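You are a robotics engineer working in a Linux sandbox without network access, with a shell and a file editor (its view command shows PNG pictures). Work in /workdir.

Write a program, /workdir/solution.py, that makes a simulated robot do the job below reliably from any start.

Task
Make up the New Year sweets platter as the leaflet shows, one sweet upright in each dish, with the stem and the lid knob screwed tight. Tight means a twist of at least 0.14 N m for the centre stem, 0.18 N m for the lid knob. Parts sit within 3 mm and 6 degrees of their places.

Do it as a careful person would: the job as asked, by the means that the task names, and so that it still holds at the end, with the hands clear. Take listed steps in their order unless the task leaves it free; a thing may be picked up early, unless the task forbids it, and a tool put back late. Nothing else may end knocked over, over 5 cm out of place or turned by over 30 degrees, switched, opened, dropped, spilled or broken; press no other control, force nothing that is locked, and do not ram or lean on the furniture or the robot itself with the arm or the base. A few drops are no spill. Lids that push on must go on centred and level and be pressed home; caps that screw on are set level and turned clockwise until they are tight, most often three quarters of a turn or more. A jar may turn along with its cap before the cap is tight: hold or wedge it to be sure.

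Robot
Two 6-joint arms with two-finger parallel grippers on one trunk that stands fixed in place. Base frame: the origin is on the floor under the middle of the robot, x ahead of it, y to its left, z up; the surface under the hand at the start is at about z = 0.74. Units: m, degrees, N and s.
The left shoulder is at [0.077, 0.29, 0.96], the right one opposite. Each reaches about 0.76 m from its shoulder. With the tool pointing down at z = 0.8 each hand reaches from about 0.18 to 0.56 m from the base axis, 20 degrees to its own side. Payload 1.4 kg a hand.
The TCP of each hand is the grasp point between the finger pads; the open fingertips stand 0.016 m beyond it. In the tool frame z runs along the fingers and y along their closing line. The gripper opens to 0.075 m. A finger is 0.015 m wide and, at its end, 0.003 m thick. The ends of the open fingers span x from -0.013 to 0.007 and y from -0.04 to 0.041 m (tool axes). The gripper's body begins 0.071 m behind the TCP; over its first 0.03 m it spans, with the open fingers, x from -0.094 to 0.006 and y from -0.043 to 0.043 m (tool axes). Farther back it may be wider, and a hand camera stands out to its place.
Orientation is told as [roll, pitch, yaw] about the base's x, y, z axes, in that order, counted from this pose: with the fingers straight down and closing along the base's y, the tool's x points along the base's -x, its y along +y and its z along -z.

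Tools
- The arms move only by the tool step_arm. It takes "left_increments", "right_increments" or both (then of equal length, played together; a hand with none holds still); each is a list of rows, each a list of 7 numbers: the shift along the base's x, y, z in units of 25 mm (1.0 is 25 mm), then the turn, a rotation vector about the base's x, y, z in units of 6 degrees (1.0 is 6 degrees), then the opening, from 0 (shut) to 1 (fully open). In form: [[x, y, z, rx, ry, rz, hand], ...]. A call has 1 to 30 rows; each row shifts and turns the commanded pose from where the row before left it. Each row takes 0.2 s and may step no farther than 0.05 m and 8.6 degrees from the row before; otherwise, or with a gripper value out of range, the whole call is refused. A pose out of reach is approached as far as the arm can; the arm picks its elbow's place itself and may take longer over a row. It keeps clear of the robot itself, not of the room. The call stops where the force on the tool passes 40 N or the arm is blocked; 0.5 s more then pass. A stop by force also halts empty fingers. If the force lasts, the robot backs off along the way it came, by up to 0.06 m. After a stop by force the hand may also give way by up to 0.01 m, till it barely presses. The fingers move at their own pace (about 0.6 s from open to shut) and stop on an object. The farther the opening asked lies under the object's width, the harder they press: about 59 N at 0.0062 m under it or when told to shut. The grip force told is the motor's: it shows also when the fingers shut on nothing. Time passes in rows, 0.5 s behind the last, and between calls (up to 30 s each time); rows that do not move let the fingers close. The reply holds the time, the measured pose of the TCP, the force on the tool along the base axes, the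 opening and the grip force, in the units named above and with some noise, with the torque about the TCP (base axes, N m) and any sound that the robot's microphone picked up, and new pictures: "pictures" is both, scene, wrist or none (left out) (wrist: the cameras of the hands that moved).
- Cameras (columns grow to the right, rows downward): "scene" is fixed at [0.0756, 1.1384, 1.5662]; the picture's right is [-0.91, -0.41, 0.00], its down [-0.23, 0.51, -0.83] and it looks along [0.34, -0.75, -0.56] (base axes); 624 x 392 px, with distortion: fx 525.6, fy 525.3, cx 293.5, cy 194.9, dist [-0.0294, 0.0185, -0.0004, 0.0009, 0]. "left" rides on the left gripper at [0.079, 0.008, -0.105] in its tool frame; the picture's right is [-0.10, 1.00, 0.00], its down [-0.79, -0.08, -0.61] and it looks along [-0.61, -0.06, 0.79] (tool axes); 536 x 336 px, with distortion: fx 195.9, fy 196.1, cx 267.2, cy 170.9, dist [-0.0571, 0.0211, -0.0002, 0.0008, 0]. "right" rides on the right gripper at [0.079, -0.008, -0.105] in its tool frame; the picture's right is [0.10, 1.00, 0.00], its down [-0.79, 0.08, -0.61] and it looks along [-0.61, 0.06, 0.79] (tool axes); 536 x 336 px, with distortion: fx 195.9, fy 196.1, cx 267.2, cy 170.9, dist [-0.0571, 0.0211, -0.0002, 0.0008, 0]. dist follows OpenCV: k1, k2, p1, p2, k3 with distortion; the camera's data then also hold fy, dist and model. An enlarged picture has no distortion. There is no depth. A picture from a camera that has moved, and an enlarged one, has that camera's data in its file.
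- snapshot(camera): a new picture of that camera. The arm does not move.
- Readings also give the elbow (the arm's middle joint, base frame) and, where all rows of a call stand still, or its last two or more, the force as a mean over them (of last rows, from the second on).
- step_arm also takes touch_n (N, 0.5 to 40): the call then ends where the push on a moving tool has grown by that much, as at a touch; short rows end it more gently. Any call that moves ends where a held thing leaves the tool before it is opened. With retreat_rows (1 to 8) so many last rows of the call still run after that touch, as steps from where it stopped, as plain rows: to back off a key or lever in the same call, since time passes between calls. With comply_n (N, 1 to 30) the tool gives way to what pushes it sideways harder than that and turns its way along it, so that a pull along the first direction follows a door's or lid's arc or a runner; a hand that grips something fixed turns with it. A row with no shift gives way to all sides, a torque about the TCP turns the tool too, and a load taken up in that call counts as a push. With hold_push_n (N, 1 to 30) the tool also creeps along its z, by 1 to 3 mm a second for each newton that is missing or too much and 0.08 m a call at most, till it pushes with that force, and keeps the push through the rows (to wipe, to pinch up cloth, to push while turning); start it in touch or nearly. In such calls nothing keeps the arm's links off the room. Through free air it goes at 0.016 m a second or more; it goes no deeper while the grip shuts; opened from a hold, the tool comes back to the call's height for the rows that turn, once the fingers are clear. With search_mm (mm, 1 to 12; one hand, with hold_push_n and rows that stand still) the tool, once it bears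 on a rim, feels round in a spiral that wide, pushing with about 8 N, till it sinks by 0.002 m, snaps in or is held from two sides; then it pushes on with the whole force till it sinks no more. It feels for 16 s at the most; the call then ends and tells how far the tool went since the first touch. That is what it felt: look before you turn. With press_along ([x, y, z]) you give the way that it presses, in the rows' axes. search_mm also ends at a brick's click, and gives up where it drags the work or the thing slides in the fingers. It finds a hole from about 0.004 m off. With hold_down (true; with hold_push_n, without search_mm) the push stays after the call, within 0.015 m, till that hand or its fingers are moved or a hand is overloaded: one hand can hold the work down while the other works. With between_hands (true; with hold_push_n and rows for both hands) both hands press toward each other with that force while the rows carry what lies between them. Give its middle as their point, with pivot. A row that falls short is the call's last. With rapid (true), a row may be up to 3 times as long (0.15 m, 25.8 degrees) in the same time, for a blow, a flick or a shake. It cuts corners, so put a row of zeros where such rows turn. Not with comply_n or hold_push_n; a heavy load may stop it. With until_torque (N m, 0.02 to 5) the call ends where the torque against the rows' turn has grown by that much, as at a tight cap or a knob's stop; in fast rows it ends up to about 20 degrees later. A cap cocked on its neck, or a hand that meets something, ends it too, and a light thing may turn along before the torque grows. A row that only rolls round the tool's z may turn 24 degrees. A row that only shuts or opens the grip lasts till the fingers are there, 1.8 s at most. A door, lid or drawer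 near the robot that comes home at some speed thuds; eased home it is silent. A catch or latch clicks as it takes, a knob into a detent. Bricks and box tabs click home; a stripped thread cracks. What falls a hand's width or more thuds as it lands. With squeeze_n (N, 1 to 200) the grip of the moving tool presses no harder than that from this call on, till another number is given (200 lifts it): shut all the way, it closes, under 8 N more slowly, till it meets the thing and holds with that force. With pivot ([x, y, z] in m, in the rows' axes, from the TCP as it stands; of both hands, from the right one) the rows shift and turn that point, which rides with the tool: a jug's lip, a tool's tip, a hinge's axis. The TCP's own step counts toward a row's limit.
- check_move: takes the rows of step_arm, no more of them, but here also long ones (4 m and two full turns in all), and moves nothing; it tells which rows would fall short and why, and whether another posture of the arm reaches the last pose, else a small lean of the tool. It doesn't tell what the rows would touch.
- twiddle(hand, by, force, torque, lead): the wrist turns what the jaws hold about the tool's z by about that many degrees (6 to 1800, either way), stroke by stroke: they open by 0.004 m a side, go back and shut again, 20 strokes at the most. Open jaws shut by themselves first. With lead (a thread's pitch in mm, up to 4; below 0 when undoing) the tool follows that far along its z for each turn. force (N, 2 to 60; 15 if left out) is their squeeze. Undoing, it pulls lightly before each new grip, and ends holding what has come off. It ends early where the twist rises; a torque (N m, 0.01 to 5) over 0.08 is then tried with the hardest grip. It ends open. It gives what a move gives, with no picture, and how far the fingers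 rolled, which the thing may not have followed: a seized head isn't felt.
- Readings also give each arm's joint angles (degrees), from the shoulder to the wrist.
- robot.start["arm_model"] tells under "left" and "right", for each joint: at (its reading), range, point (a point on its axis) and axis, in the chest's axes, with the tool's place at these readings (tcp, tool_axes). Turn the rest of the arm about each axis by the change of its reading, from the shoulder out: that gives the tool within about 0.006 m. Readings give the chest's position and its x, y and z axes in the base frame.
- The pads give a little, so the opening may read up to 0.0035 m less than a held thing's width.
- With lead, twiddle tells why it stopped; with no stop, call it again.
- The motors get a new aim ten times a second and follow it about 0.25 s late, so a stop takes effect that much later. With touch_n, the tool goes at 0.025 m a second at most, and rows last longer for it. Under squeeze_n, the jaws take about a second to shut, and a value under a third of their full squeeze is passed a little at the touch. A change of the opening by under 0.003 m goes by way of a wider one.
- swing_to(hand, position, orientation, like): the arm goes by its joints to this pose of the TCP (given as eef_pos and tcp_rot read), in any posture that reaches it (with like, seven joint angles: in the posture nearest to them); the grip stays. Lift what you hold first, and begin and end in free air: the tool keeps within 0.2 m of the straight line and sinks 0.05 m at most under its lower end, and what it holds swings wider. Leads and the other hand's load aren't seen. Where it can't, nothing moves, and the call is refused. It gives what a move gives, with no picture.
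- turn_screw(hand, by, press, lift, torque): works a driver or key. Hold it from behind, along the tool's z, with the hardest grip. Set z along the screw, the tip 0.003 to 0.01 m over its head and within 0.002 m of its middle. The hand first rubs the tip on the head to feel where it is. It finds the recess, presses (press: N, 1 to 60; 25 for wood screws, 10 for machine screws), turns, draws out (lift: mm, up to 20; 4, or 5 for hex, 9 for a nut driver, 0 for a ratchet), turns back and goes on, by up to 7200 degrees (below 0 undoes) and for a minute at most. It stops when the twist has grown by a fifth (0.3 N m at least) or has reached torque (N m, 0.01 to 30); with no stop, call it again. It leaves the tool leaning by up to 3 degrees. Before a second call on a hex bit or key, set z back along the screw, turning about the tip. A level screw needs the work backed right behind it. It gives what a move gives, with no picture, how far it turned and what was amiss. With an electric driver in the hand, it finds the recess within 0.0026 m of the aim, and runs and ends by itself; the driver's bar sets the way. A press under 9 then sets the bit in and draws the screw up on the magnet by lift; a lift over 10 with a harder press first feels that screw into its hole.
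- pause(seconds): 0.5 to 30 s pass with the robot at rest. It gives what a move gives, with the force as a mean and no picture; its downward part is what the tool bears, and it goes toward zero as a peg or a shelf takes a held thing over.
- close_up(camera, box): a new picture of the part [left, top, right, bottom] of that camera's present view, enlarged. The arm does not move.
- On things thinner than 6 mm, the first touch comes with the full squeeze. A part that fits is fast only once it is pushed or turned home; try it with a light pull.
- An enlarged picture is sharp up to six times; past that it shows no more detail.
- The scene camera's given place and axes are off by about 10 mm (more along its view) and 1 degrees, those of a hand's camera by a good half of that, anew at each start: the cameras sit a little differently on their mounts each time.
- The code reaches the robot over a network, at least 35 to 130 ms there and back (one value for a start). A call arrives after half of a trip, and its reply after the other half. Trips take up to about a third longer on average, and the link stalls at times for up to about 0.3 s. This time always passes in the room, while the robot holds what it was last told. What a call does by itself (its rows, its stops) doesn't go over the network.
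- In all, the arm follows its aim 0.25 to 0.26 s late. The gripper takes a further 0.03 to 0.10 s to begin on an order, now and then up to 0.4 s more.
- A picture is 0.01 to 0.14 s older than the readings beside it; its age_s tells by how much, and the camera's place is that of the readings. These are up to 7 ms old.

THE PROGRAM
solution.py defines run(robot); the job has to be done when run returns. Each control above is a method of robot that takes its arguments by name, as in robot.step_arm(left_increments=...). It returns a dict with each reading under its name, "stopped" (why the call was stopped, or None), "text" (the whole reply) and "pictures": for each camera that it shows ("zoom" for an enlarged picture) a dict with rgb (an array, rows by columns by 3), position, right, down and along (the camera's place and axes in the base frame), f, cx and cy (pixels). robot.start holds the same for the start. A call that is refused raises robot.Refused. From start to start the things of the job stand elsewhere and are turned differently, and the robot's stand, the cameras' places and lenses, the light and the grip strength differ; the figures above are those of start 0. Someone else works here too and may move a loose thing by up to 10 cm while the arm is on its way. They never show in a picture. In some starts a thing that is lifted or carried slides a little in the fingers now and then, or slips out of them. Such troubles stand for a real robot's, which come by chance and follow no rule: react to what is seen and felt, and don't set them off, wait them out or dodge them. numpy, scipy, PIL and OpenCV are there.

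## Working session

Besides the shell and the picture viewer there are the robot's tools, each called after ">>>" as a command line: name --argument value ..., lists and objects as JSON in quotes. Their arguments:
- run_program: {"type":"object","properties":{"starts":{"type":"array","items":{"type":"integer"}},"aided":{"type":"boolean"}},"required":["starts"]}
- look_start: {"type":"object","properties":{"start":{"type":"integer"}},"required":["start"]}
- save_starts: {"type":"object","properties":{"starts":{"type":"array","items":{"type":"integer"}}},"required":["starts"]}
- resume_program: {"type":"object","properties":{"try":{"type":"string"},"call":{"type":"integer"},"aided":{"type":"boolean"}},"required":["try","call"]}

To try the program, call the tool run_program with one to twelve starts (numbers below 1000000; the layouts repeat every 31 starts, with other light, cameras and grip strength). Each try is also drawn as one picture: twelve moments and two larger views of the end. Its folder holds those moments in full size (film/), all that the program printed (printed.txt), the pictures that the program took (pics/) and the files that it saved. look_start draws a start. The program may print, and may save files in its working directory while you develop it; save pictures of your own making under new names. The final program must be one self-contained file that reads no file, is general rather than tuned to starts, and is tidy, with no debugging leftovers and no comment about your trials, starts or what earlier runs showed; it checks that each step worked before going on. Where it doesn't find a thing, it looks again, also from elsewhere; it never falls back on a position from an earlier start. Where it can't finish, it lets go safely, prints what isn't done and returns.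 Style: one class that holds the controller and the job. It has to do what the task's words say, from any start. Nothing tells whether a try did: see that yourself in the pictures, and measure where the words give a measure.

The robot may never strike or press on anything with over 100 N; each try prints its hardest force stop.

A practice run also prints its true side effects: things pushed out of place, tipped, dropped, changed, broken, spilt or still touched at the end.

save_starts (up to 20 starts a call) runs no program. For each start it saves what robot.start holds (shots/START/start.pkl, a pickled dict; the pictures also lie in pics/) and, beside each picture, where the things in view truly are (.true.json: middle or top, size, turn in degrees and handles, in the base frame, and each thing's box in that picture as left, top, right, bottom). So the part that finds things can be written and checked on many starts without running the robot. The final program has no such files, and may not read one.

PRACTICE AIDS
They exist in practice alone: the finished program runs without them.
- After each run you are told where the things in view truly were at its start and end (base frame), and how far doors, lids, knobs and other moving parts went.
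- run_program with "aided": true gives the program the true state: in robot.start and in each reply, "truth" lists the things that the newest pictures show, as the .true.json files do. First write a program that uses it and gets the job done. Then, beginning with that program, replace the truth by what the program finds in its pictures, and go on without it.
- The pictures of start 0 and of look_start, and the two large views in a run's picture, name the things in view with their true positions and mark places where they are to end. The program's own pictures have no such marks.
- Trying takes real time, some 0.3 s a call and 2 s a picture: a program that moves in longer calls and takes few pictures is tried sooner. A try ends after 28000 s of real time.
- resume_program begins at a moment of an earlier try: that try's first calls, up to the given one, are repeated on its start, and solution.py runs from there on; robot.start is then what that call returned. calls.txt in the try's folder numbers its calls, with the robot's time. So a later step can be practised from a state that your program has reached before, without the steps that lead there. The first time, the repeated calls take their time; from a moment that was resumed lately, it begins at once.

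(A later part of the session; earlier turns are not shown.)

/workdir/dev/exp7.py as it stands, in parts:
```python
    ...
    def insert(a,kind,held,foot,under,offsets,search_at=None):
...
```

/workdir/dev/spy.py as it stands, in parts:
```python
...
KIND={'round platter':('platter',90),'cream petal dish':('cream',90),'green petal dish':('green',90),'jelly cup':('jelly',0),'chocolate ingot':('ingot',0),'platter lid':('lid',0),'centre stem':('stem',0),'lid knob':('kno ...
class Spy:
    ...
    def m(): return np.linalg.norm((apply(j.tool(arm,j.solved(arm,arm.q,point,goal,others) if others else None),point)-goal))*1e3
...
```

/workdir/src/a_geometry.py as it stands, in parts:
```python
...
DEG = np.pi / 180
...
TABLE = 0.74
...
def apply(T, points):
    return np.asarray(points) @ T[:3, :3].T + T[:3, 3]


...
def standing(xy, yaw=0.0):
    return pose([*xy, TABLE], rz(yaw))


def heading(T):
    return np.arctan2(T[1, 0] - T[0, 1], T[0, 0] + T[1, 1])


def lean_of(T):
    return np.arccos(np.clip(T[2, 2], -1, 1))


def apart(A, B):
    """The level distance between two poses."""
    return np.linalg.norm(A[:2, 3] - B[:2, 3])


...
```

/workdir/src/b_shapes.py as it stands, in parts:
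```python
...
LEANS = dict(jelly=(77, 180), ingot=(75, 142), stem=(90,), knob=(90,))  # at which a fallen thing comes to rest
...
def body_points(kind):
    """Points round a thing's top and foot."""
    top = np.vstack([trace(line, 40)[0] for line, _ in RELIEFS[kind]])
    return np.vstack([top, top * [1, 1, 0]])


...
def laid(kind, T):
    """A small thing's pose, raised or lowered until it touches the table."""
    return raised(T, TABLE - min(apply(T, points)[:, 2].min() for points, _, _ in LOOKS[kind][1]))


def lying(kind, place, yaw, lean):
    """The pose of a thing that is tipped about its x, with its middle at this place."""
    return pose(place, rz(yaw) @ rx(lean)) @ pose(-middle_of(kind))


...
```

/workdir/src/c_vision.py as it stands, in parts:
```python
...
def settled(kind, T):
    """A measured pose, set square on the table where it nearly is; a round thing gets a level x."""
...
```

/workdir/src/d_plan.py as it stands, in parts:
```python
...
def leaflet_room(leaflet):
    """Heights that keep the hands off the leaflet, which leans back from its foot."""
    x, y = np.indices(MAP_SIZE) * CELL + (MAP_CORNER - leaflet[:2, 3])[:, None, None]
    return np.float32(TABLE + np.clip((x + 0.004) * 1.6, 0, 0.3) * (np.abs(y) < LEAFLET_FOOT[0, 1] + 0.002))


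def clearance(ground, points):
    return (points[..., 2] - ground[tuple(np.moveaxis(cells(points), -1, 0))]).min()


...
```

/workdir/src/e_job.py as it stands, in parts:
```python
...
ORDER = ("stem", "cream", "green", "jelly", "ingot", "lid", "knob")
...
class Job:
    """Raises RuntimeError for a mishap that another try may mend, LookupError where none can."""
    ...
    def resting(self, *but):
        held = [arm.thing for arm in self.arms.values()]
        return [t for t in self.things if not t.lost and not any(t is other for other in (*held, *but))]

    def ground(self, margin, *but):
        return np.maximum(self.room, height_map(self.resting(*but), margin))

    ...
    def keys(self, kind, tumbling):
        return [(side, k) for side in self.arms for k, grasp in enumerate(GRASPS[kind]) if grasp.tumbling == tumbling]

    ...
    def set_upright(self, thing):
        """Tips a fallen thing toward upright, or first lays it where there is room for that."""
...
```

```bash
cd /workdir; cat dev/spy.py dev/mock.py dev/replay.py dev/report.py dev/mkshort.py dev/show.py dev/build.py dev/resume.py dev/load.py; cat tmp/c9.py; ls runs/022_*/replay.pkl
```

```text
# ================================================================ DEV HOOKS
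import pickle, sys, time, traceback, functools
np.set_printoptions(linewidth=200, suppress=True, precision=4)
KIND={'round platter':('platter',90),'cream petal dish':('cream',90),'green petal dish':('green',90),'jelly cup':('jelly',0),'chocolate ingot':('ingot',0),'platter lid':('lid',0),'centre stem':('stem',0),'lid knob':('knob',0)}
class Spy:
    def __init__(s,robot):
        s.robot=robot;s.start=robot.start;s.Refused=robot.Refused;s.log=[];s.last=robot.start;s.truth=robot.start.get('truth',[]);s.n=0
    def __getattr__(s,name):
        def call(**k):
            s.n+=1
            r=getattr(s.robot,name)(**k)
            s.log.append((name,k,{a:({c:{d:e for d,e in p.items() if d!='rgb'} for c,p in b.items()} if a=='pictures' else b) for a,b in r.items()}))
            if 'left_eef_pos' in r: s.last=r
            if r.get('truth') and r.get('pictures'): s.truth=r['truth']
            if r.get('stopped'): say('   !! stop:',r['stopped'][:150])
            for l in r.get('text','').split('\n'):
                if 'heard' in l or 'out of reach' in l: say('   !!',l[:200])
            return r
        return call
DEV=SimpleNamespace(spy=None,out=sys.stdout,depth=0,job=None)
def say(*a): print(f'{DEV.spy.n:4d} {DEV.spy.last["time"]:6.1f}',' '*DEV.depth,*a,file=DEV.out,flush=True)
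def truth_of(kind,T):
    c=[t for t in DEV.spy.truth if KIND.get(t['name'],(0,))[0]==kind]
    if not c or T is None: return 'no truth'
    t=min(c,key=lambda t:np.hypot(*(np.array(t['centre'][:2])-T[:2,3])))
    mid=apply(T,[0,0,dict(stem=.034,lid=.025,jelly=.016,ingot=.0155).get(kind,.013)]);f=KINDS[kind].folds
    return 'err mm %s z %.1f yaw %.1f tilt est %.1f true %s'%(((mid[:2]-t['centre'][:2])*1e3).round(1),(T[2,3]-t['foot_top_z'][0])*1e3,0 if f==24 else wrapped(heading(T)/DEG-t['yaw']-KIND[t['name']][1],360/f),lean_of(T)/DEG,t['tilt'])
def fT(T): return 'None' if T is None else '[%.1f %.1f %.1f y%.0f]'%(T[0,3]*1e3,T[1,3]*1e3,(T[2,3]-TABLE)*1e3,heading(T)/DEG)
def hook_(name,before=None,after=None):
    f=getattr(Job,name)
    @functools.wraps(f)
    def g(self,*a,**k):
        if before: say(name,before(self,*a,**k))
        DEV.depth+=1
        try: r=f(self,*a,**k)
        finally: DEV.depth-=1
        if after: say(name,'->',after(self,r,*a,**k))
        return r
    setattr(Job,name,g)
def ft(arm): r=DEV.spy.last;return 'F %s M %s w %.4f'%(r[arm.side+'_ft_force'],r[arm.side+'_ft_torque'],arm.width)
def fmove(m): return f'{m.arm.side} {m.thing.kind}#{m.thing.number} {fT(m.source)} to {fT(m.goal)} {"seat" if m.seat else "spot"} strain {m.strain:.2f} tilt {m.grasp.tilt/DEG:.0f} lean {lean_of(m.source)/DEG:.0f}>{lean_of(m.goal)/DEG:.0f} at {(m.grasp.tool[:2,3]*1e3).round()}'
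def all_things(j):
    DEV.spy.truth=getattr(DEV,'all',DEV.spy.start.get('truth',[]))
    return ''.join(f'\n      {t.kind}#{t.number} {"LOST" if t.lost else fT(t.T)} {truth_of(t.kind,t.T)}' for t in j.things)+''.join(f'\n      {a.side} {(a.errors[:6]/DEG).round(1)} {(a.errors[6:9]*1e3).round(1)} {(a.errors[9:12]/DEG).round(2)} {(a.errors[12:15]*1e3).round(1)} {(a.errors[15:]/DEG).round(2)}' for a in j.arms.values())
hook_('make_out',after=lambda j,r,v:all_things(j))
hook_('check_fingers',after=lambda j,r,a:f'{a.side} {(a.errors[6:9]*1e3).round(1)} {(a.errors[9:12]/DEG).round(2)}')
hook_('carry',before=lambda j,m:fmove(m))
hook_('drag',before=lambda j,g:fT(j.platter.T)+' to '+fT(g),after=lambda j,r,g:fT(j.platter.T)+truth_of('platter',j.platter.T))
hook_('hook',before=lambda j,t:fT(t.T))
hook_('recover',before=lambda j:'')
hook_('screw_down',before=lambda j,t:t.kind)
hook_('pick',after=lambda j,r,m:ft(m.arm))
hook_('measure',after=None)
hook_('leads',after=lambda j,r,v,t:f'{t.kind} {[(p*1e3).round().tolist() for p in r]}')
hook_('examine',after=lambda j,r,t,p:f'{t.kind} lost={t.lost} {fT(t.T)} {truth_of(t.kind,t.T)}')
hook_('set_upright',before=lambda j,t:f'{t.kind} lean {lean_of(t.T)/DEG:.0f}')
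_att=attitude
def attitude(*a):
    T,m=_att(*a);say('attitude',a[2],'views',len(a[0]),'match %.2f'%m,fT(T),truth_of(a[2],T));return T,m
hook_('look_after',after=lambda j,r,v,t:f'{t.kind} {fT(t.T)} {truth_of(t.kind,t.T)}')
_ch=Job.check_hold
def ch_(j,a):
    h=a.held;_ch(j,a);T=j.tool(a);say('check_hold',f'change {(step_between(T@h,T@a.held)/np.repeat([1e-3,DEG],3)).round(1)} {truth_of(a.thing.kind,T@a.held)}')
Job.check_hold=ch_
_trim=Job.trim
def trim_(j,arm,point,goal,within,joint,others=PLUNGERS):
    def m(): return np.linalg.norm((apply(j.tool(arm,j.solved(arm,arm.q,point,goal,others) if others else None),point)-goal))*1e3
    n=DEV.spy.n;b=m();_trim(j,arm,point,goal,within,joint,others)
    if DEV.spy.n>n: say('trim',joint,'%.1f -> %.1f'%(b,m()),DEV.spy.n-n,'calls')
Job.trim=trim_
def rel(a,p,g): return (rz(-bearing(a.side,pose(g)))@(p-g)*1e3).round(1)
hook_('plunge',after=lambda j,r,a,p,g:f'miss {rel(a,r,g)} at z {(r[2]-TABLE)*1e3:.1f} '+ft(a))
_land=Job.land
def land_(j,arm,point,goal,depth):
    fo=j.follow;rec=[]
    def f2(a,path):
        q=j.solved(a,a.q,point,goal,[1]);rec.append(rel(a,apply(j.tool(a,q),point),goal));return fo(a,path)
    j.follow=f2;DEV.depth+=1
    try: r=_land(j,arm,point,goal,depth)
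    finally: del j.follow;DEV.depth-=1
    say('land','aimed',rec[-1],'sank %.1f of %.1f'%(r*1e3,depth*1e3),'end',rel(arm,apply(j.tool(arm),point),goal),'q6 %.0f'%(arm.q[5]/DEG),ft(arm));return r
Job.land=land_
hook_('descend',after=lambda j,r,a,T:f'miss {rel(a,apply(j.tool(a),PAD),apply(T,PAD))}')
hook_('check_seat',after=lambda j,r,a,t,s,p:f'{t.kind} {((t.seated[:3,3]-p[:3,3])*1e3).round(1)}')
hook_('tighten',after=lambda j,r,a,*x:f'{bool(r)} q6 {a.q[5]/DEG:.1f} '+ft(a))
hook_('clasp',after=lambda j,r,a,*x:f'q6 {a.q[5]/DEG:.1f} z {(j.tool(a)[2,3]-TABLE)*1e3:.1f} '+ft(a))
class Cap(BaseException): pass
DEV.mishaps=0;DEV.states={};DEV.max_mishaps=9;DEV.max_time=3200
_rec=Job.recover
def rec_(j):
    DEV.mishaps+=1
    if DEV.mishaps>DEV.max_mishaps: raise Cap()
    _rec(j)
Job.recover=rec_
def checkpoint(name):
    f=getattr(Job,name)
    def g(j,*a):
        if DEV.spy.last['time']>DEV.max_time: raise Cap()
        S={k:v for k,v in vars(j).items() if k not in('robot','room')};S['room_z']=zlib.compress(j.room.tobytes())
        DEV.states[DEV.spy.n]=(name,a,pickle.dumps(S));say('==',name,*a);return f(j,*a)
    setattr(Job,name,g)
import zlib,base64
checkpoint('advance');checkpoint('draw_platter')
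def restored(state):
    name,a,S=state;S=pickle.loads(S);j=Job.__new__(Job);j.room=np.frombuffer(zlib.decompress(S.pop('room_z')),np.float32).reshape(MAP_SIZE).copy();vars(j).update(S);j.robot=DEV.spy
    for arm in j.arms.values():
        for m in [arm.move] if arm.move else []: m.grasp=min(GRASPS[m.thing.kind],key=lambda g:np.abs(g.tool-m.grasp.tool).sum())
    j.survey=lambda:True
    if name=='advance': j.draw_platter=lambda:True
    return j
ZOK=dict(cream=.758,green=.758,jelly=.766,ingot=.765,stem=.786,lid=.782,knob=.821)
def verdict(truth):
    T={}
    for t in truth:
        if t['name'] in KIND: T.setdefault(KIND[t['name']][0],[]).append(t)
    if 'platter' not in T: return 'no platter'
    p=T['platter'][0];P=standing(p['centre'][:2],wrapped((p['yaw']+90)*DEG,2*np.pi/3));out=[];bad=0
    for s in seats():
        G=P@s.T;t=min(T.get(s.kind,[dict(centre=[9,9,9],yaw=0,tilt=0)]),key=lambda t:np.hypot(*(t['centre'][:2]-G[:2,3])))
        d=np.hypot(*(t['centre'][:2]-G[:2,3]))*1e3;z=(t['centre'][2]-ZOK[s.kind])*1e3;f=KINDS[s.kind].folds
        y=0 if f==24 else wrapped(t['yaw']+KIND[t['name']][1]-heading(G)/DEG,360/f) if 'name' in t else 0
        b=d>3 or abs(z)>1.5 or abs(y)>6 or t['tilt']>3;bad+=b;out.append(f'{s.kind[:2]} {d:.1f}'+(f' BAD z{z:.0f} y{y:.0f} t{t["tilt"]}' if b else ''))
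    return f'VERDICT {bad} bad: '+', '.join(out)
def run(robot):
    DEV.spy=Spy(robot);DEV.out=open('out.txt','w');t0=time.process_time()
    globals()['print']=lambda *a,**k:(__import__('builtins').print(*a,**k),'file' in k or say('PRINT',*a))
    try:
        DEV.job=restored(pickle.loads(zlib.decompress(base64.b64decode(STATE)))) if 'STATE' in globals() else Job(DEV.spy)
        (globals().get('experiment') or Job.work)(DEV.job)
    except Cap: print('CAPPED')
    except BaseException:
        traceback.print_exc(file=DEV.out);raise
    finally:
        if 'truth' in robot.start: say(verdict(DEV.spy.snapshot(camera='scene')['truth']))
        say('end; cpu',round(time.process_time()-t0))
        pickle.dump(dict(start={k:v for k,v in robot.start.items()},log=DEV.spy.log,states=DEV.states),open('log.pkl','wb'));DEV.out.close()
"""Planner-level mock: ideal arms, true perception."""
import sys;sys.path.insert(0,'/workdir/dev')
from load import *
import load
from scipy.spatial.transform import Rotation as Rot
exec(open('/workdir/dev/spy.py').read(),vars(load));from load import *
def layout(st):
    tr=json.load(open(glob.glob(f'/workdir/shots/{st}/pics/*scene.true.json')[0]))['things']
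    for f in glob.glob(f'/workdir/shots/{st}/pics/*t.true.json')+glob.glob(f'/workdir/shots/{st+31}/pics/*.true.json'):
        tr+=[t for t in json.load(open(f))['things'] if not any(u['name']==t['name'] and np.allclose(u['centre'],t['centre'],atol=.01) for u in tr)]
    return [(KIND[t['name']][0],standing(t['centre'][:2],(t['yaw']+KIND[t['name']][1])*DEG)) for t in tr if t['name'] in KIND]
class Robot:
    class Refused(Exception): pass
    def __init__(s,st):
        s.start=pickle.load(open(f'/workdir/shots/{st}/start.pkl','rb'));s.T={h:read_pose(s.start,h) for h in SIDES};s.w={h:.075 for h in SIDES};s.t=0;s.turn=0;s.q={h:joints_at(h,s.T[h]) for h in SIDES}
    def reply(s,stop=None):
        r=dict(s.start,time=round(s.t,1),stopped=stop,text='')
        for h in SIDES:
            q=s.q[h];T=forward(h,q)
            r[h+'_eef_pos']=T[:3,3].round(4);r[h+'_tcp_rot']=Rot.from_matrix(T[:3,:3]@DOWN).as_euler('xyz',degrees=True).round(1);r[h+'_joint angles']=np.insert(q/DEG,2,0).round(1);r[h+'_grip_width']=s.w[h];r[h+'_ft_torque']=[0,0,.5]
        return r
    def step_arm(s,**k):
        stop=None
        for h in SIDES:
            assert len(k.get(h+'_increments',[0]))in range(1,31)
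            for row in k.get(h+'_increments',[]):
                assert np.linalg.norm(row[:3])<=2 and np.linalg.norm(row[3:6])<=8.6/6 and 0<=row[6]<=1,row
                s.T[h]=on_grid(moved(s.T[h],np.r_[np.array(row[:3])*.025,np.array(row[3:6])*6*DEG]));s.t+=.2
                a=DEV.job.arms[h];c=joints_at(h,s.T[h]);c=c+SAG-pushing(h,c,UP*(KINDS[a.thing.kind].weight if a.thing else 0));l=friction_lag(h,c);s.q[h]=np.clip(s.q[h],c-l,c+l)
                s.w[h]=row[6]*.075 or (SCREW_GRASPS[s.screw].width if s.screw else a.move.grasp.width if a.move else 0)
        if 'until_torque' in k:
            s.turn+=1;stop='torque' if s.turn>3 else None
        json.dumps(k);s.t+=.6;return s.reply(stop)
    screw=None
    def swing_to(s,hand,position,orientation,like):
        s.T[hand]=pose(position,Rot.from_euler('xyz',orientation,degrees=True).as_matrix()@DOWN);s.t+=.9;return s.reply()
LEAF={0:-.015,3:-.01,12:-.015,17:.015,11:.015}
def main(st,verbose):
    L=layout(st);r=Robot(st);DEV.spy=Spy(r);DEV.out=sys.stdout if verbose else open(f'/workdir/tmp/mock{st}.txt','w');ev=[]
    class J(Job):
        def look(s,arm,around=None): return SimpleNamespace(arm=arm,tool=s.tool(arm))
        def check_fingers(s,arm): pass
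        def leaflet_in(s,views): return standing(s.platter.T[:2,3]+[.155,LEAF.get(st,0)])
        def refresh(s,view,reach=0): return {t.number for t in s.things}
        def measure(s,view,thing,T,*a): return SimpleNamespace(T=T)
        def check_hold(s,arm): pass
        def find(s,thing): thing.lost=False
        def regain_platter(s,view): s.platter.lost=False
        def make_out(s,views):
            for k,T in L:
                t=next(t for t in s.things if t.kind==k and t.lost);t.T,t.lost=T,False
            for t in s.things:
                if t.lost: ev.append('MISSING '+t.kind)
            s.things=[t for t in s.things if not t.lost]
        def advance(s,kind): return True if not any(t.kind==kind for t in s.things) else Job.advance(s,kind)
        def carry(s,m): ev.append(f'{m.thing.kind[:2]}{m.arm.side[0].upper()}{"" if m.seat else "*"}{m.strain:.1f}');Job.carry(s,m)
        def hook(s,t): ev.append('HOOK');Job.hook(s,t)
        def drag(s,g): ev.append(f'drag{s.platter.T[:2,3].round(2)}{g[:2,3].round(2)}');Job.drag(s,g)
        def screw_down(s,t): r.screw=t.kind;r.turn=0;Job.screw_down(s,t);r.screw=None
    DEV.max_time=1e9;DEV.mishaps=0
    t0=time.time();DEV.job=J(DEV.spy);DEV.job.work();print(st,' '.join(ev),'| calls',DEV.spy.n,'sim',round(r.t),'cpu',round(time.time()-t0),flush=True)
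if __name__=='__main__':
    for st in [a for a in sys.argv[1:] if a!='v']: main(int(st),'v' in sys.argv)
"""replay(run) re-runs a try's own solution.py on its log; returns records of every measure() call (cached in the run folder)."""
import sys,os,pickle,glob,io,contextlib,copy
import numpy as np,cv2
from types import SimpleNamespace
import functools
@functools.lru_cache(None)
def files(run):
    L=pickle.load(open(f'/workdir/runs/{run}/log.pkl','rb'))['log'];ns=[(n+1,c) for n,l in enumerate(L) for c in l[2].get('pictures') or {}]
    fs=sorted((f for f in glob.glob(f'/workdir/runs/{run}/pics/*.png') if '/000_' not in f),key=lambda f:int(os.path.basename(f).split('_')[0]))
    assert len(ns)==len(fs),(len(ns),len(fs));return dict(zip(ns,fs))
def picture(run,n,cam): return cv2.imread(files(run)[n,cam])[...,::-1].copy()
class Done(BaseException): pass
def replay(run,again=False):
    cache=f'/workdir/runs/{run}/replay.pkl'
    if os.path.exists(cache) and not again: return pickle.load(open(cache,'rb'))
    D=pickle.load(open(f'/workdir/runs/{run}/log.pkl','rb'))
    class R:
        class Refused(Exception): pass
        start=D['start'];n=0
        def __getattr__(s,name):
            def call(**k):
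                if s.n>=len(D['log']): raise Done()
                nm,_,r=D['log'][s.n];s.n+=1;assert nm==name,(s.n,nm,name)
                return dict(r,pictures={c:dict(p,rgb=picture(run,s.n,c)) for c,p in (r.get('pictures') or {}).items()})
            return call
    G={'__name__':'sol'};exec(compile(open(f'/workdir/runs/{run}/solution.py').read(),'sol','exec'),G);r=R();J=G['Job'];rec=[];views={}
    look=J.look
    def look_(j,arm,*a,**k):
        v=look(j,arm,*a,**k);v.n=r.n;v.cam='zoom' if a or k else arm.side;v.width=arm.width;views[v.n]=v;v.holding=arm.thing and arm.thing.kind;v.held=arm.held;return v
    J.look=look_;meas=J.measure
    def meas_(j,view,thing,T,spread,reach,*a,**k):
        f=meas(j,view,thing,T,spread,reach,*a,**k)
        rec.append(SimpleNamespace(n=view.n,at=r.n,kind=thing.kind,number=thing.number,guess=T,spread=spread,T=f and f.T,match=f and f.match,shown=f and f.shown,C=view.T,tool=view.tool,parts=j.parts(thing),held=thing is view.arm.thing,caller=sys._getframe(1).f_code.co_name,
            others=[(t.kind,t.T) for t in j.resting(thing)],platter=j.platter.T));return f
    J.measure=meas_;cwd=os.getcwd();os.makedirs('/tmp/replay%d'%os.getpid(),exist_ok=True);os.chdir('/tmp/replay%d'%os.getpid())
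    try:
        with contextlib.redirect_stdout(io.StringIO()): G['run'](r)
    except Done: pass
    except Exception as e: print('replay ended by',repr(e))
    os.chdir(cwd)
    out=SimpleNamespace(run=run,rec=rec,views={n:SimpleNamespace(n=n,run=run,cam=v.cam,side=v.arm.side,T=v.T,tool=v.tool,bent=v.bent,width=v.width,focal=v.focal,centre=v.centre,dist=v.dist,holding=v.holding,held=v.held,truth=D['log'][n-1][2].get('truth')) for n,v in views.items()})
    pickle.dump(out,open(cache,'wb'));return out
if __name__=='__main__':
    for run in sys.argv[1:]: print(run,len(replay(run,True).rec))
"""report.py NNN: mishaps, stops and verdict of each try; tmp/v.png overlays first and last film frames (leaflet check)."""
import sys,glob,re,cv2,numpy as np
ims=[]
for d in sorted(glob.glob(f'/workdir/runs/{sys.argv[1]}_start*'),key=lambda d:int(d.split('start')[-1])):
    try: L=open(d+'/out.txt').read().split('\n')
    except OSError: L=open(d+'/printed.txt').read().split('\n');L=['0 0 PRINT '+l for l in L if l]
    print('==',d.split('/')[-1],'carries',sum(' carry ' in l for l in L),L[-2] if len(L)>1 else '')
    for l in L:
        if re.search('PRINT|VERDICT|!!|Error',l) and 'torque grew' not in l: print('  ',re.sub(' +',' ',l).replace('PRINT ','').replace('Trying again: ','').replace('; the commanded pose is now the measured one','')[:230])
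    F=sorted(glob.glob(d+'/film/*.png'));a,b=cv2.imread(F[0]),cv2.imread(F[-1]);im=cv2.resize(cv2.addWeighted(a,.4,b,.6,0)[20:330,80:480],None,fx=.9,fy=.9);cv2.putText(im,d.split('start')[-1],(5,20),0,.7,(0,255,255),2);ims.append(im)
ims+=[ims[0]*0]*(-len(ims)%4);cv2.imwrite('/workdir/tmp/v.png',np.vstack([np.hstack(ims[k:k+4]) for k in range(0,len(ims),4)]))
"""mkshort.py N...: dev/short.py makes these starts skip dishes and sweets."""
import sys,pickle
keys=[pickle.load(open(f'/workdir/shots/{n}/start.pkl','rb'))['left_joint angles'] for n in sys.argv[1:]]
open('/workdir/dev/short.py','w').write(f'''
def experiment(j):
    if any(np.allclose(DEV.spy.start['left_joint angles'],k,atol=.25) for k in {[list(map(float,k)) for k in keys]}):
        adv=type(j).advance;type(j).advance=lambda j,kind: True if kind in DISHES+SWEETS else adv(j,kind);say('SHORT')
    j.work()
''')
"""show(run, n, things): picture n of a run with edges drawn; needs replay cache."""
import sys;sys.path.insert(0,'/workdir/dev')
from load import *
from replay import *
def mkview(v):
    im=picture(v.run,v.n,v.cam);w=SimpleNamespace(**vars(v));w.image=cv2.GaussianBlur(np.float32(im),(0,0),.6);w.rgb=im;w.size=np.array(im.shape[1::-1]);w.free=beside_hand(w,w.tool,w.width);return w
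def draw(w,items,scale=1,crop=None):
    im=cv2.resize(w.rgb[...,::-1],None,fx=scale,fy=scale,interpolation=cv2.INTER_CUBIC)
    for parts,T,col in items:
        for u,v in edges_in(w,parts,T)[1]: cv2.circle(im,(int((u+.5)*scale),int((v+.5)*scale)),1,col,-1)
    return im
def tile(ims,cols,size):
    out=[]
    for i in ims:
        s=min(size[0]/i.shape[1],size[1]/i.shape[0]);i=cv2.resize(i,None,fx=s,fy=s,interpolation=cv2.INTER_AREA);c=np.zeros((size[1],size[0],3),np.uint8);c[:i.shape[0],:i.shape[1]]=i[:size[1],:size[0]];out.append(c)
    out+=[np.zeros_like(out[0])]*(-len(out)%cols)
    cv2.imwrite('/workdir/tmp/v.png',np.vstack([np.hstack(out[k:k+cols]) for k in range(0,len(out),cols)]))
"""build.py [final] [extra.py ...]"""
import sys,glob
src=''.join(open(f).read() for f in sorted(glob.glob('/workdir/src/[a-e]_*.py')))
if 'final' not in sys.argv:
    src+=open('/workdir/dev/spy.py').read()+''.join(open(f).read() for f in sys.argv[1:])
open('/workdir/solution.py','w').write(src)
"""resume.py RUN CALL: appends that checkpoint to solution.py (build first)."""
import sys,pickle,zlib,base64
S=pickle.load(open(f'/workdir/runs/{sys.argv[1]}/log.pkl','rb'))['states']
if len(sys.argv)<3: print({n:(s[0],s[1]) for n,s in S.items()})
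else: open('/workdir/solution.py','a').write('\nSTATE=%r\n'%base64.b64encode(zlib.compress(pickle.dumps(S[int(sys.argv[2])]))))
import os,sys,glob,json,pickle,time
sys.path.insert(0,'/workdir/dev')
for f in sorted(glob.glob('/workdir/src/[a-e]_*.py')):
    exec(compile(open(f).read(),f,'exec'),globals())
np.set_printoptions(linewidth=200,suppress=True,precision=4)
"""Every check_seat: believed and true miss relative to the nominal seat."""
import sys;sys.path.insert(0,'/workdir/dev');sys.path.insert(0,'/workdir/tmp')
from c3 import *
import re,collections
S=seats();D=collections.defaultdict(list)
for run in sys.argv[1:]:
    R=replay(run);lines=open(f'/workdir/runs/{run}/out.txt').read().split('\n');pl=None
    ok={int(l.split()[0]):1 for l in lines if 'check_seat' in l};ok.update({int(l.split()[0]):0 for l in lines if "doesn't sit" in l})
    for r in R.rec:
        if r.n in ok and r.caller=='look_after' and r.T is not None:
            v=R.views[r.n];a,b=tru(v,r.kind,r.T),tru(v,'platter',r.platter)
            if not a or not b: continue
            yaw=heading(r.platter)+wrapped((b['yaw']+90)*DEG-heading(r.platter),np.pi/3);P=standing(b['centre'][:2],yaw)
            s=min((s for s in S if s.kind==r.kind),key=lambda s:apart(P@s.T,r.T));G=P@s.T;ax=rz(np.arctan2(s.T[1,3],s.T[0,3])+yaw)
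            t=ax.T@(np.array(a['centre'])-apply(G,H[r.kind]*UP))*1e3;e=np.r_[rz(heading(r.platter)-yaw).dot(ax).T@(apply(r.T,H[r.kind]*UP)-apply(r.platter@s.T,H[r.kind]*UP))*1e3]
            f=KINDS[r.kind].folds;ty=0 if f==24 else wrapped(a['yaw']+90*(r.kind in DISHES)-heading(G)/DEG,360/f);ey=0 if f==24 else wrapped((heading(r.T)-heading(r.platter@s.T))/DEG,360/f)
            ft=(rz(heading(r.platter)-yaw)@ax).T@(r.T-r.platter@s.T)[:3,3]*1e3
            D[r.kind].append(np.r_[t,ty,e-t,ey-ty])
            if not ok[r.n] or np.hypot(*t[:2])>2.6 or abs(ty)>4: print(run[9:],r.n,r.kind,'ok' if ok[r.n] else 'REJ','true',t.round(1),'yaw %.0f tilt %d'%(ty,a['tilt']),'| est',e.round(1),'foot',ft.round(1),'yaw %.1f lean %.1f match %.2f'%(ey,lean_of(r.T)/DEG,r.match))
for k,v in D.items():
    v=np.array(v);print(k,len(v),'true mean',np.median(v,0)[:4].round(1),'sd',v.std(0)[:4].round(1),' est-true mean',v.mean(0)[4:].round(1),'sd',v.std(0)[4:].round(1))
runs/022_start1/replay.pkl
runs/022_start2/replay.pkl
runs/022_start7/replay.pkl
runs/022_start8/replay.pkl
```

View /workdir/start0/pics/000_scene.png

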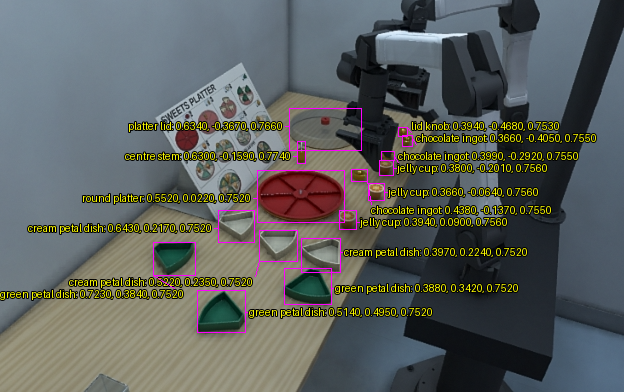

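```bash
cd /workdir; ls runs/022_start1 runs/022_start1/film; cat runs/022_start1/printed.txt; cat start0/pics/000_scene.json | head -40; python3 -c "
import json;d=json.load(open('shots/0/pics/000_scene.true.json'));print(d.keys());[print(t) for t in d['things']]"; python3 dev/mock.py 0 3
```

```text
runs/022_start1:
calls.txt
film
film.png
log.pkl
out.txt
pics
printed.txt
replay.pkl
solution.py

runs/022_start1/film:
00_0s.png
01_51s.png
02_134s.png
03_220s.png
04_343s.png
05_541s.png
06_750s.png
07_988s.png
08_1218s.png
09_1499s.png
10_1844s.png
11_2069s.png
Trying again: the jelly cup is not where it was.
Trying again: the jelly cup doesn't sit in its place.
The platter is made up.
{"position": [0.0756, 1.1384, 1.5662], "right": [-0.9131, -0.4078, 0.0], "down": [-0.2299, 0.5147, -0.826], "along": [0.3368, -0.7542, -0.5637], "f": 525.6, "cx": 293.5, "cy": 194.9, "fy": 525.3, "dist": [-0.0294, 0.0185, -0.0004, 0.0009, 0], "model": "radial", "age_s": 0.043}dict_keys(['time_s', 'things'])
{'name': 'round platter', 'centre': [0.552, 0.022, 0.752], 'size': [0.238, 0.238, 0.024], 'yaw': -90.0, 'tilt': 0, 'foot_top_z': [0.74, 0.764], 'box': [257, 170, 344, 222]}
{'name': 'cream petal dish', 'centre': [0.397, 0.224, 0.752], 'size': [0.104, 0.084, 0.024], 'yaw': -10.0, 'tilt': 0, 'foot_top_z': [0.74, 0.764], 'box': [301, 238, 340, 272]}
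{'name': 'jelly cup', 'centre': [0.394, 0.09, 0.756], 'size': [0.044, 0.044, 0.032], 'yaw': -176.0, 'tilt': 0, 'foot_top_z': [0.74, 0.772], 'box': [339, 210, 356, 229]}
{'name': 'green petal dish', 'centre': [0.388, 0.342, 0.752], 'size': [0.104, 0.084, 0.024], 'yaw': 10.0, 'tilt': 0, 'foot_top_z': [0.74, 0.764], 'box': [284, 268, 331, 304]}
{'name': 'chocolate ingot', 'centre': [0.438, -0.137, 0.755], 'size': [0.048, 0.033, 0.031], 'yaw': 2.0, 'tilt': 0, 'foot_top_z': [0.74, 0.771], 'box': [351, 169, 367, 181]}
{'name': 'cream petal dish', 'centre': [0.522, 0.235, 0.752], 'size': [0.104, 0.084, 0.024], 'yaw': 85.0, 'tilt': 0, 'foot_top_z': [0.74, 0.764], 'box': [259, 230, 297, 261]}
{'name': 'jelly cup', 'centre': [0.366, -0.064, 0.756], 'size': [0.044, 0.044, 0.032], 'yaw': -170.0, 'tilt': 0, 'foot_top_z': [0.74, 0.772], 'box': [368, 183, 384, 200]}
{'name': 'green petal dish', 'centre': [0.514, 0.495, 0.752], 'size': [0.104, 0.084, 0.024], 'yaw': -90.0, 'tilt': 0, 'foot_top_z': [0.74, 0.764], 'box': [197, 290, 245, 332]}
{'name': 'chocolate ingot', 'centre': [0.366, -0.405, 0.755], 'size': [0.048, 0.033, 0.031], 'yaw': 99.0, 'tilt': 0, 'foot_top_z': [0.74, 0.771], 'box': [402, 135, 412, 146]}
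{'name': 'cream petal dish', 'centre': [0.643, 0.217, 0.752], 'size': [0.104, 0.084, 0.024], 'yaw': 102.0, 'tilt': 0, 'foot_top_z': [0.74, 0.764], 'box': [218, 210, 254, 242]}
{'name': 'jelly cup', 'centre': [0.38, -0.201, 0.756], 'size': [0.044, 0.044, 0.032], 'yaw': 128.0, 'tilt': 0, 'foot_top_z': [0.74, 0.772], 'box': [379, 160, 393, 175]}
{'name': 'green petal dish', 'centre': [0.723, 0.384, 0.752], 'size': [0.104, 0.084, 0.024], 'yaw': 88.0, 'tilt': 0, 'foot_top_z': [0.74, 0.764], 'box': [153, 242, 195, 275]}
{'name': 'chocolate ingot', 'centre': [0.399, -0.292, 0.755], 'size': [0.048, 0.033, 0.031], 'yaw': 160.0, 'tilt': 0, 'foot_top_z': [0.74, 0.771], 'box': [381, 151, 394, 160]}
{'name': 'platter lid', 'centre': [0.634, -0.367, 0.766], 'size': [0.236, 0.232, 0.051], 'yaw': -165.0, 'tilt': 0, 'foot_top_z': [0.74, 0.791], 'box': [289, 108, 361, 150]}
{'name': 'centre stem', 'centre': [0.63, -0.159, 0.774], 'size': [0.025, 0.025, 0.068], 'yaw': -93.0, 'tilt': 0, 'foot_top_z': [0.74, 0.808], 'box': [297, 141, 305, 163]}
{'name': 'lid knob', 'centre': [0.394, -0.468, 0.753], 'size': [0.028, 0.028, 0.026], 'yaw': -107.0, 'tilt': 0, 'foot_top_z': [0.74, 0.765], 'box': [398, 127, 407, 136]}
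The platter is made up.
0 jeL*0.1 jeR*0.1 drag[0.55 0.02][0.43 0.03] stR*0.6 stR0.2 crL0.6 crL0.3 crL*0.8 crL0.1 grL0.0 grL0.9 grL*2.6 grR*1.0 grR0.2 jeL0.3 jeL0.2 jeR0.1 inR0.1 inR0.1 inR*0.4 inL0.2 liR*0.6 liR0.3 knR0.2 | calls 496 sim 1090 cpu 84
The platter is made up.
3 drag[ 0.45 -0.03][0.42 0.02] stR*0.6 stR0.1 crL0.5 crL0.3 crL0.2 grL0.2 grL3.6 grL0.3 jeL0.2 jeL0.1 jeR0.1 inL0.1 inR0.2 inR0.1 liR0.2 knR0.2 | calls 398 sim 865 cpu 51
```

```bash
cd /workdir; cat > tmp/u1.py <<'EOF'
"""Planner test of set_upright: for things lying in many ways, how many moves until upright."""
import sys;sys.path.insert(0,'/workdir/dev')
from load import *
import load
exec(open('/workdir/dev/spy.py').read().split('def hook_')[0],vars(load));from load import *
def layout(st):
    tr=json.load(open(glob.glob(f'/workdir/shots/{st}/pics/*scene.true.json')[0]))['things']
    for f in glob.glob(f'/workdir/shots/{st}/pics/*t.true.json')+glob.glob(f'/workdir/shots/{st+31}/pics/*.true.json'):
        tr+=[t for t in json.load(open(f))['things'] if not any(u['name']==t['name'] and np.allclose(u['centre'],t['centre'],atol=.01) for u in tr)]
    return [(KIND[t['name']][0],standing(t['centre'][:2],(t['yaw']+KIND[t['name']][1])*DEG)) for t in tr if t['name'] in KIND]
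def job(st,stage):
    j=Job(SimpleNamespace(start=pickle.load(open(f'/workdir/shots/{st}/start.pkl','rb'))))
    for k,T in layout(st):
        t=next(t for t in j.things if t.kind==k and t.lost);t.T,t.lost=T,False
    j.table=cv2.convexHull(np.float32(np.vstack([apply(t.T,body_points(t.kind)) for t in j.resting()])[:,:2]))
    j.room=leaflet_room(standing(j.platter.T[:2,3]+[.155,0]))
    if stage:
        j.platter.T=standing([.43,.03])
        for s in j.seats:
            if s.kind in ORDER[:stage]:
                t=next(t for t in j.things if t.kind==s.kind and not t.done and not t.lost);t.T=j.platter.T@s.T;t.done=True
    return j
if __name__=='__main__':
  rng=np.random.default_rng(int(sys.argv[1]))
  for kind,stage in (('jelly',3),('ingot',4),('stem',0),('knob',6)):
    for lean in LEANS[kind]:
      for trial in range(4):
        j=job(int(rng.integers(12)),stage);t=next(t for t in j.things if t.kind==kind and not t.lost)
        for _ in range(100):
            xy=rng.uniform([.3,-.35],[.58,.25])
            T=laid(kind,lying(kind,[*xy,0],rng.uniform(0,6.28),lean*DEG))
            if clearance(j.ground(.006,t),apply(T,body_points(kind))*[1,1,0]+[0,0,TABLE+.001])>0 and cv2.pointPolygonTest(j.table,tuple(xy),True)>0: break
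        t.T=T;ev=[];t0=time.time()
        def carry(m): ev.append(f'{m.arm.side[0]} {lean_of(m.source)/DEG:.0f}>{lean_of(m.goal)/DEG:.0f} d{apart(m.source,m.goal)*100:.0f} s{m.strain:.1f} tool {np.arccos(-(m.source@m.grasp.tool)[2,2])/DEG:.0f}>{np.arccos(-(m.goal@m.grasp.tool)[2,2])/DEG:.0f}');t.T=settled(kind,m.goal) if lean_of(m.goal)>20*DEG else standing(m.goal[:2,3],heading(m.goal))
        j.carry=carry
        try:
            for _ in range(4):
                if lean_of(t.T)>12*DEG: j.set_upright(t);t.lost=False
        except LookupError as e: ev.append('FAIL')
        print(kind,lean,xy.round(2),'axis %.0f'%(np.arctan2(T[1,2],T[0,2])/DEG),ev,'cpu %.0f'%(time.time()-t0),flush=True)
EOF
timeout 560 python3 tmp/u1.py 0
```

```text
jelly 77 [0.53 0.2 ] axis 128 ['l 77>0 d0 s0.4 tool 27>50'] cpu 12
jelly 77 [0.41 0.25] axis -97 ['l 77>0 d1 s0.2 tool 32>45'] cpu 21
jelly 77 [ 0.56 -0.14] axis 116 ['FAIL'] cpu 1
jelly 77 [0.41 0.18] axis -8 ['l 77>77 d2 s0.1 tool 13>13', 'l 77>0 d1 s0.1 tool 22>55'] cpu 10
jelly 180 [0.37 0.18] axis -69 ['FAIL'] cpu 1
jelly 180 [ 0.46 -0.17] axis 152 ['FAIL'] cpu 1
jelly 180 [ 0.56 -0.13] axis -52 ['FAIL'] cpu 3
jelly 180 [0.48 0.21] axis 68 ['FAIL'] cpu 5
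ingot 75 [0.58 0.22] axis 76 ['l 75>75 d6 s2.0 tool 10>10', 'l 75>0 d1 s0.2 tool 25>50'] cpu 123
ingot 75 [ 0.52 -0.1 ] axis 174 ['FAIL'] cpu 44
ingot 75 [0.56 0.23] axis -85 ['l 75>15 d1 s1.4 tool 15>45'] cpu 70
```

```bash
cd /workdir; ls runs/022_*/replay.pkl; ps aux | grep replay | head -3; free -m; cat tmp/c3.py | head -30; grep -n "slip\|PRINT\|!!" runs/022_start{2,5,10}/out.txt | cut -c1-220 | grep -v "torque grew" | head -40
```

```text
runs/022_start1/replay.pkl
runs/022_start11/replay.pkl
runs/022_start13/replay.pkl
runs/022_start2/replay.pkl
runs/022_start3/replay.pkl
runs/022_start7/replay.pkl
runs/022_start8/replay.pkl
agent     9113  4.5  0.0   4320  2524 ?        S    04:55   0:00 grep replay
               total        used        free      shared  buff/cache   available
Mem:            3984        3979          86          13          85           4
Swap:              0           0           0
import sys;sys.path.insert(0,'/workdir/dev')
from show import *
NAME={'round platter':'platter','cream petal dish':'cream','green petal dish':'green','jelly cup':'jelly','chocolate ingot':'ingot','platter lid':'lid','centre stem':'stem','lid knob':'knob'}
H=dict(platter=.012,cream=.012,green=.012,jelly=.016,ingot=.0155,lid=.0255,stem=.034,knob=.013)
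def tru(v,kind,T):
    c=[t for t in v.truth or [] if NAME.get(t['name'])==kind]
    return min(c,key=lambda t:np.linalg.norm(np.array(t['centre'])-apply(T,H[kind]*UP))) if c else None
if __name__=='__main__':
  import collections
  D=collections.defaultdict(list)
  for s in (0,1,2,3,4,5,6,8,9,12,14,17):
    R=replay(f'021_start{s}');pl=None
    for r in R.rec:
        if r.T is None: continue
        v=R.views[r.n]
        if r.kind=='platter' and r.caller=='sightings': pl=r
        if r.held and pl is not None and pl.n==r.n-1:
            a,b=tru(v,r.kind,r.T),tru(R.views[pl.n],'platter',pl.T)
            if a is None or b is None: continue
            # true place of the held thing as the camera would have it, going by the platter's own fit
            P=R.views[pl.n].T@inverse(pl.C)@pl.T
            dyaw=wrapped(heading(P)-(b['yaw']+90)*DEG,np.pi/3)
            true=apply(P,H['platter']*UP)+P[:3,:3]@rz(-heading(P)+dyaw)@(np.array(a['centre'])-b['centre'])
            ray=unit(true-v.T[:3,3]);side=unit(np.cross(ray,v.T[:3,1]));ax=np.array([side,np.cross(ray,side),ray])
            W=np.array([r.tool[:3,1]*[1,1,0],np.cross(r.tool[:3,1],UP),UP])
            D[r.kind].append(np.r_[s,ax@(apply(r.T,H[r.kind]*UP)-true)*1e3,ax@(apply(r.guess,H[r.kind]*UP)-true)*1e3,(P[2,3]-TABLE)*1e3,lean_of(P)/DEG,pl.match,r.match])
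  for k,v in D.items():
    v=np.array(v);S=np.unique(v[:,0]);m=np.array([np.median(v[v[:,0]==s],0) for s in S])
    print(k,len(v),'fit(side,up,ray) guess(side,up,ray) platter z, lean, matches\n   mean',m.mean(0)[1:].round(2),'\n   sd  ',m.std(0)[1:].round(2))
    if k=='knob': print(m.round(1))
runs/022_start2/out.txt:31:  64  132.9      !! stop: stopped (right hand): the held thing left the tool; the commanded pose is now the measured one
runs/022_start2/out.txt:32:  65  136.6  PRINT Trying again: the jelly cup has slipped in the fingers.
runs/022_start2/out.txt:563:1016 1916.6  PRINT The platter is made up.
runs/022_start5/out.txt:286: 545 1032.8      !! stop: stopped in row 11 (right hand): the held thing left the tool; the commanded pose is now the measured one
runs/022_start5/out.txt:287: 546 1033.6  PRINT Trying again: stopped in row 11 (right hand): the held thing left the tool; the commanded pose is now the measured one.
runs/022_start5/out.txt:447: 882 1650.9  PRINT The platter is made up.
runs/022_start10/out.txt:32:  68  136.1      !! stop: stopped in row 11 (left hand): the held thing left the tool; the commanded pose is now the measured one
runs/022_start10/out.txt:33:  69  136.8  PRINT Trying again: stopped in row 11 (left hand): the held thing left the tool; the commanded pose is now the measured one.
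runs/022_start10/out.txt:56: 133  238.6  PRINT Giving up: a jelly cup is not to be found.
runs/022_start10/out.txt:59: 138  246.3  PRINT Not done: centre stem, cream dish, cream dish, cream dish, green dish, green dish, green dish, jelly cup, jelly cup, jelly cup, chocolate ingot, chocolate ingot, chocolate i
```

```bash
cd /workdir; pkill -f replay.py; sleep 2; (for s in 4 5 14 15 10; do python3 dev/replay.py 022_start$s; done > tmp/rep1.txt 2>&1 &) ; python3 tmp/c9.py 022_start{1,2,3,7,8,11,13}; grep -h VERDICT runs/022_*/out.txt | cut -c14-
```

```text
1 660 jelly REJ true [1.8 1.5 0. ] yaw 0 tilt 0 | est [0.5 3.1 0.3] foot [0.5 3.2 0.3] yaw 0.0 lean 0.5 match 0.97
1 748 ingot ok true [-0.7  2.8 -0.5] yaw 1 tilt 0 | est [-0.8  1.1 -0.7] foot [-1.   1.5 -0.7] yaw 0.2 lean 1.6 match 1.00
2 580 jelly ok true [ 2.3 -2.5  0. ] yaw 0 tilt 0 | est [ 1.7 -1.3  0.1] foot [ 1.6 -1.2  0.1] yaw 0.0 lean 0.5 match 1.00
3 539 jelly REJ true [-0.2 -1.3  0. ] yaw 0 tilt 0 | est [-1.8 -1.7  0. ] foot [-1.9 -1.9  0. ] yaw 0.0 lean 0.8 match 0.99
3 677 ingot REJ true [ 0.5 -2.  -0.5] yaw -0 tilt 0 | est [ 0.2 -2.5 -0.1] foot [ 0.2 -2.7 -0.1] yaw -0.1 lean 0.9 match 1.00
3 702 ingot ok true [ 2.3  1.6 -0.5] yaw -3 tilt 0 | est [1.4 1.8 0.3] foot [1.3 1.6 0.3] yaw -1.8 lean 0.7 match 0.98
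7 523 jelly REJ true [ 2.8 -0.9  0. ] yaw 0 tilt 0 | est [ 2.3 -1.8  0.4] foot [ 2.3 -2.1  0.4] yaw 0.0 lean 1.2 match 0.99
7 631 ingot REJ true [ 1.4  4.  -0.5] yaw 2 tilt 0 | est [ 1.7  2.5 -0.4] foot [ 1.6  2.7 -0.4] yaw 2.9 lean 0.9 match 1.00
7 681 ingot REJ true [ 0.6 -3.1 -0.5] yaw -0 tilt 0 | est [ 0.7 -3.6 -0.2] foot [ 0.7 -3.6 -0.2] yaw -1.0 lean 0.2 match 0.98
8 617 jelly ok true [ 0.9 -3.2  0. ] yaw 0 tilt 0 | est [ 0.8 -1.5  0.3] foot [ 0.7 -1.3  0.3] yaw 0.0 lean 0.9 match 1.00
11 673 ingot REJ true [-3.3 -4.8 -0.5] yaw -1 tilt 0 | est [-3.3 -3.8 -0.4] foot [-3.3 -3.5 -0.4] yaw 0.1 lean 1.0 match 1.00
13 395 cream REJ true [0.6 0.8 0. ] yaw 0 tilt 0 | est [-0.3  0.3  2.6] foot [-1.2  0.3  2.6] yaw 0.1 lean 4.3 match 1.00
13 661 jelly ok true [ 2.3 -2.5  0. ] yaw 0 tilt 0 | est [ 2.  -1.3  0.1] foot [ 1.9 -1.3  0.1] yaw 0.0 lean 0.2 match 1.00
13 699 ingot ok true [ 0.2 -2.9 -0.5] yaw -1 tilt 0 | est [-0.4 -2.4 -0.4] foot [-0.4 -2.1 -0.4] yaw 2.1 lean 1.2 match 1.00
stem 7 true mean [0.  0.  4.5 0. ] sd [0. 0. 0. 0.]  est-true mean [ 0.1  0.7 -0.4  0. ] sd [1.1 0.7 0.6 0. ]
cream 22 true mean [ 0.5 -0.2  0.   0. ] sd [0.8 1.  0.  0.5]  est-true mean [-0.2  0.1  0.5 -0.1] sd [0.9 0.8 0.7 0.4]
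green 21 true mean [ 0.6 -0.3  0.   0. ] sd [0.5 0.9 0.  0.7]  est-true mean [-0.1  0.4 -0.1  0.1] sd [0.5 0.7 0.4 0.5]
jelly 24 true mean [ 0.4 -0.4  0.   0. ] sd [1.1 1.5 0.  0. ]  est-true mean [-0.2  0.2  0.3  0. ] sd [0.6 0.8 0.2 0. ]
ingot 25 true mean [-0.1 -0.6 -0.5  0. ] sd [1.  1.9 0.  1.6]  est-true mean [-0.  -0.1  0.2 -0.1] sd [0.5 0.9 0.2 1.7]
lid 7 true mean [ 0.  -1.   0.8  0. ] sd [0.5 0.7 0.  0. ]  est-true mean [ 0.1  0.4 -0.1  0. ] sd [0.7 0.8 0.3 0. ]
knob 7 true mean [0.  0.  5.3 0. ] sd [0. 0. 0. 0.]  est-true mean [-0.2  0.3 -0.3  0. ] sd [0.6 0.6 0.5 0. ]
VERDICT 0 bad: st 0.0, li 0.0, kn 0.0, cr 1.0, je 2.2, gr 1.0, in 2.8, cr 1.3, je 2.8, gr 1.0, in 1.0, cr 1.0, je 1.4, gr 1.3, in 0.6
VERDICT 15 bad: st 183.5 BAD z-12 y0 t0, li 365.3 BAD z-16 y0 t0, kn 336.7 BAD z-68 y0 t0, cr 222.3 BAD z-6 y-172 t0, je 227.0 BAD z-8 y0 t77, gr 302.0 BAD z-6 y-55 t0, in 251.0 BAD z-10 y37 t0, cr 160.8 BAD z-6 y62 t0, je 111.3 BAD z-8 y0 t77, gr 347.3 BAD z-6 y-175 t0, in 168.6 BAD z-10 y-13 t0, cr 276.0 BAD z-6 y-58 t0, je 157.5 BAD z-10 y0 t0, gr 413.7 BAD z-6 y65 t0, in 236.8 BAD z-10 y47 t0
VERDICT 0 bad: st 0.0, li 1.4, kn 0.0, cr 0.9, je 0.6, gr 1.0, in 1.3, cr 0.8, je 2.2, gr 1.8, in 1.6, cr 1.6, je 0.3, gr 0.4, in 0.9
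VERDICT 1 bad: st 0.0, li 1.0, kn 0.0, cr 1.5, je 1.5, gr 0.2, in 2.6, cr 1.0, je 2.3, gr 1.4, in 1.9, cr 1.9, je 3.6 BAD z0 y0 t0, gr 1.6, in 2.0
VERDICT 0 bad: st 0.0, li 1.0, kn 0.0, cr 1.5, je 1.3, gr 1.0, in 1.9, cr 1.1, je 0.9, gr 1.4, in 1.0, cr 1.1, je 0.9, gr 0.4, in 0.9
VERDICT 0 bad: st 0.0, li 1.4, kn 0.0, cr 0.6, je 0.7, gr 0.3, in 1.9, cr 0.8, je 1.2, gr 0.8, in 1.5, cr 0.8, je 1.8, gr 1.3, in 1.8
VERDICT 1 bad: st 0.0, li 1.4, kn 0.0, cr 1.0, je 1.0, gr 1.2, in 1.7, cr 1.0, je 0.9, gr 0.9, in 2.1, cr 0.9, je 3.3 BAD z0 y0 t0, gr 1.3, in 0.6
VERDICT 1 bad: st 0.0, li 1.4, kn 0.0, cr 2.9, je 3.6 BAD z0 y0 t0, gr 0.8, in 1.0, cr 0.3, je 1.7, gr 1.4, in 0.8, cr 0.8, je 1.3, gr 1.7, in 1.9
VERDICT 0 bad: st 0.0, li 1.4, kn 0.0, cr 1.5, je 1.7, gr 0.9, in 1.3, cr 0.9, je 1.7, gr 0.8, in 1.9, cr 1.8, je 1.3, gr 1.2, in 2.9
VERDICT 0 bad: st 0.0, li 1.0, kn 0.0, cr 0.8, je 1.7, gr 1.8, in 0.8, cr 0.9, je 2.2, gr 0.6, in 2.7, cr 0.8, je 0.5, gr 1.3, in 0.8
VERDICT 0 bad: st 0.0, li 1.0, kn 0.0, cr 1.9, je 1.3, gr 0.5, in 1.3, cr 0.9, je 1.3, gr 0.8, in 1.2, cr 1.0, je 2.4, gr 0.3, in 1.0
VERDICT 1 bad: st 0.0, li 1.0, kn 0.0, cr 1.4, je 2.0, gr 0.7, in 0.8, cr 1.8, je 3.4 BAD z0 y0 t0, gr 0.9, in 0.6, cr 0.5, je 2.2, gr 0.7, in 0.7
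```

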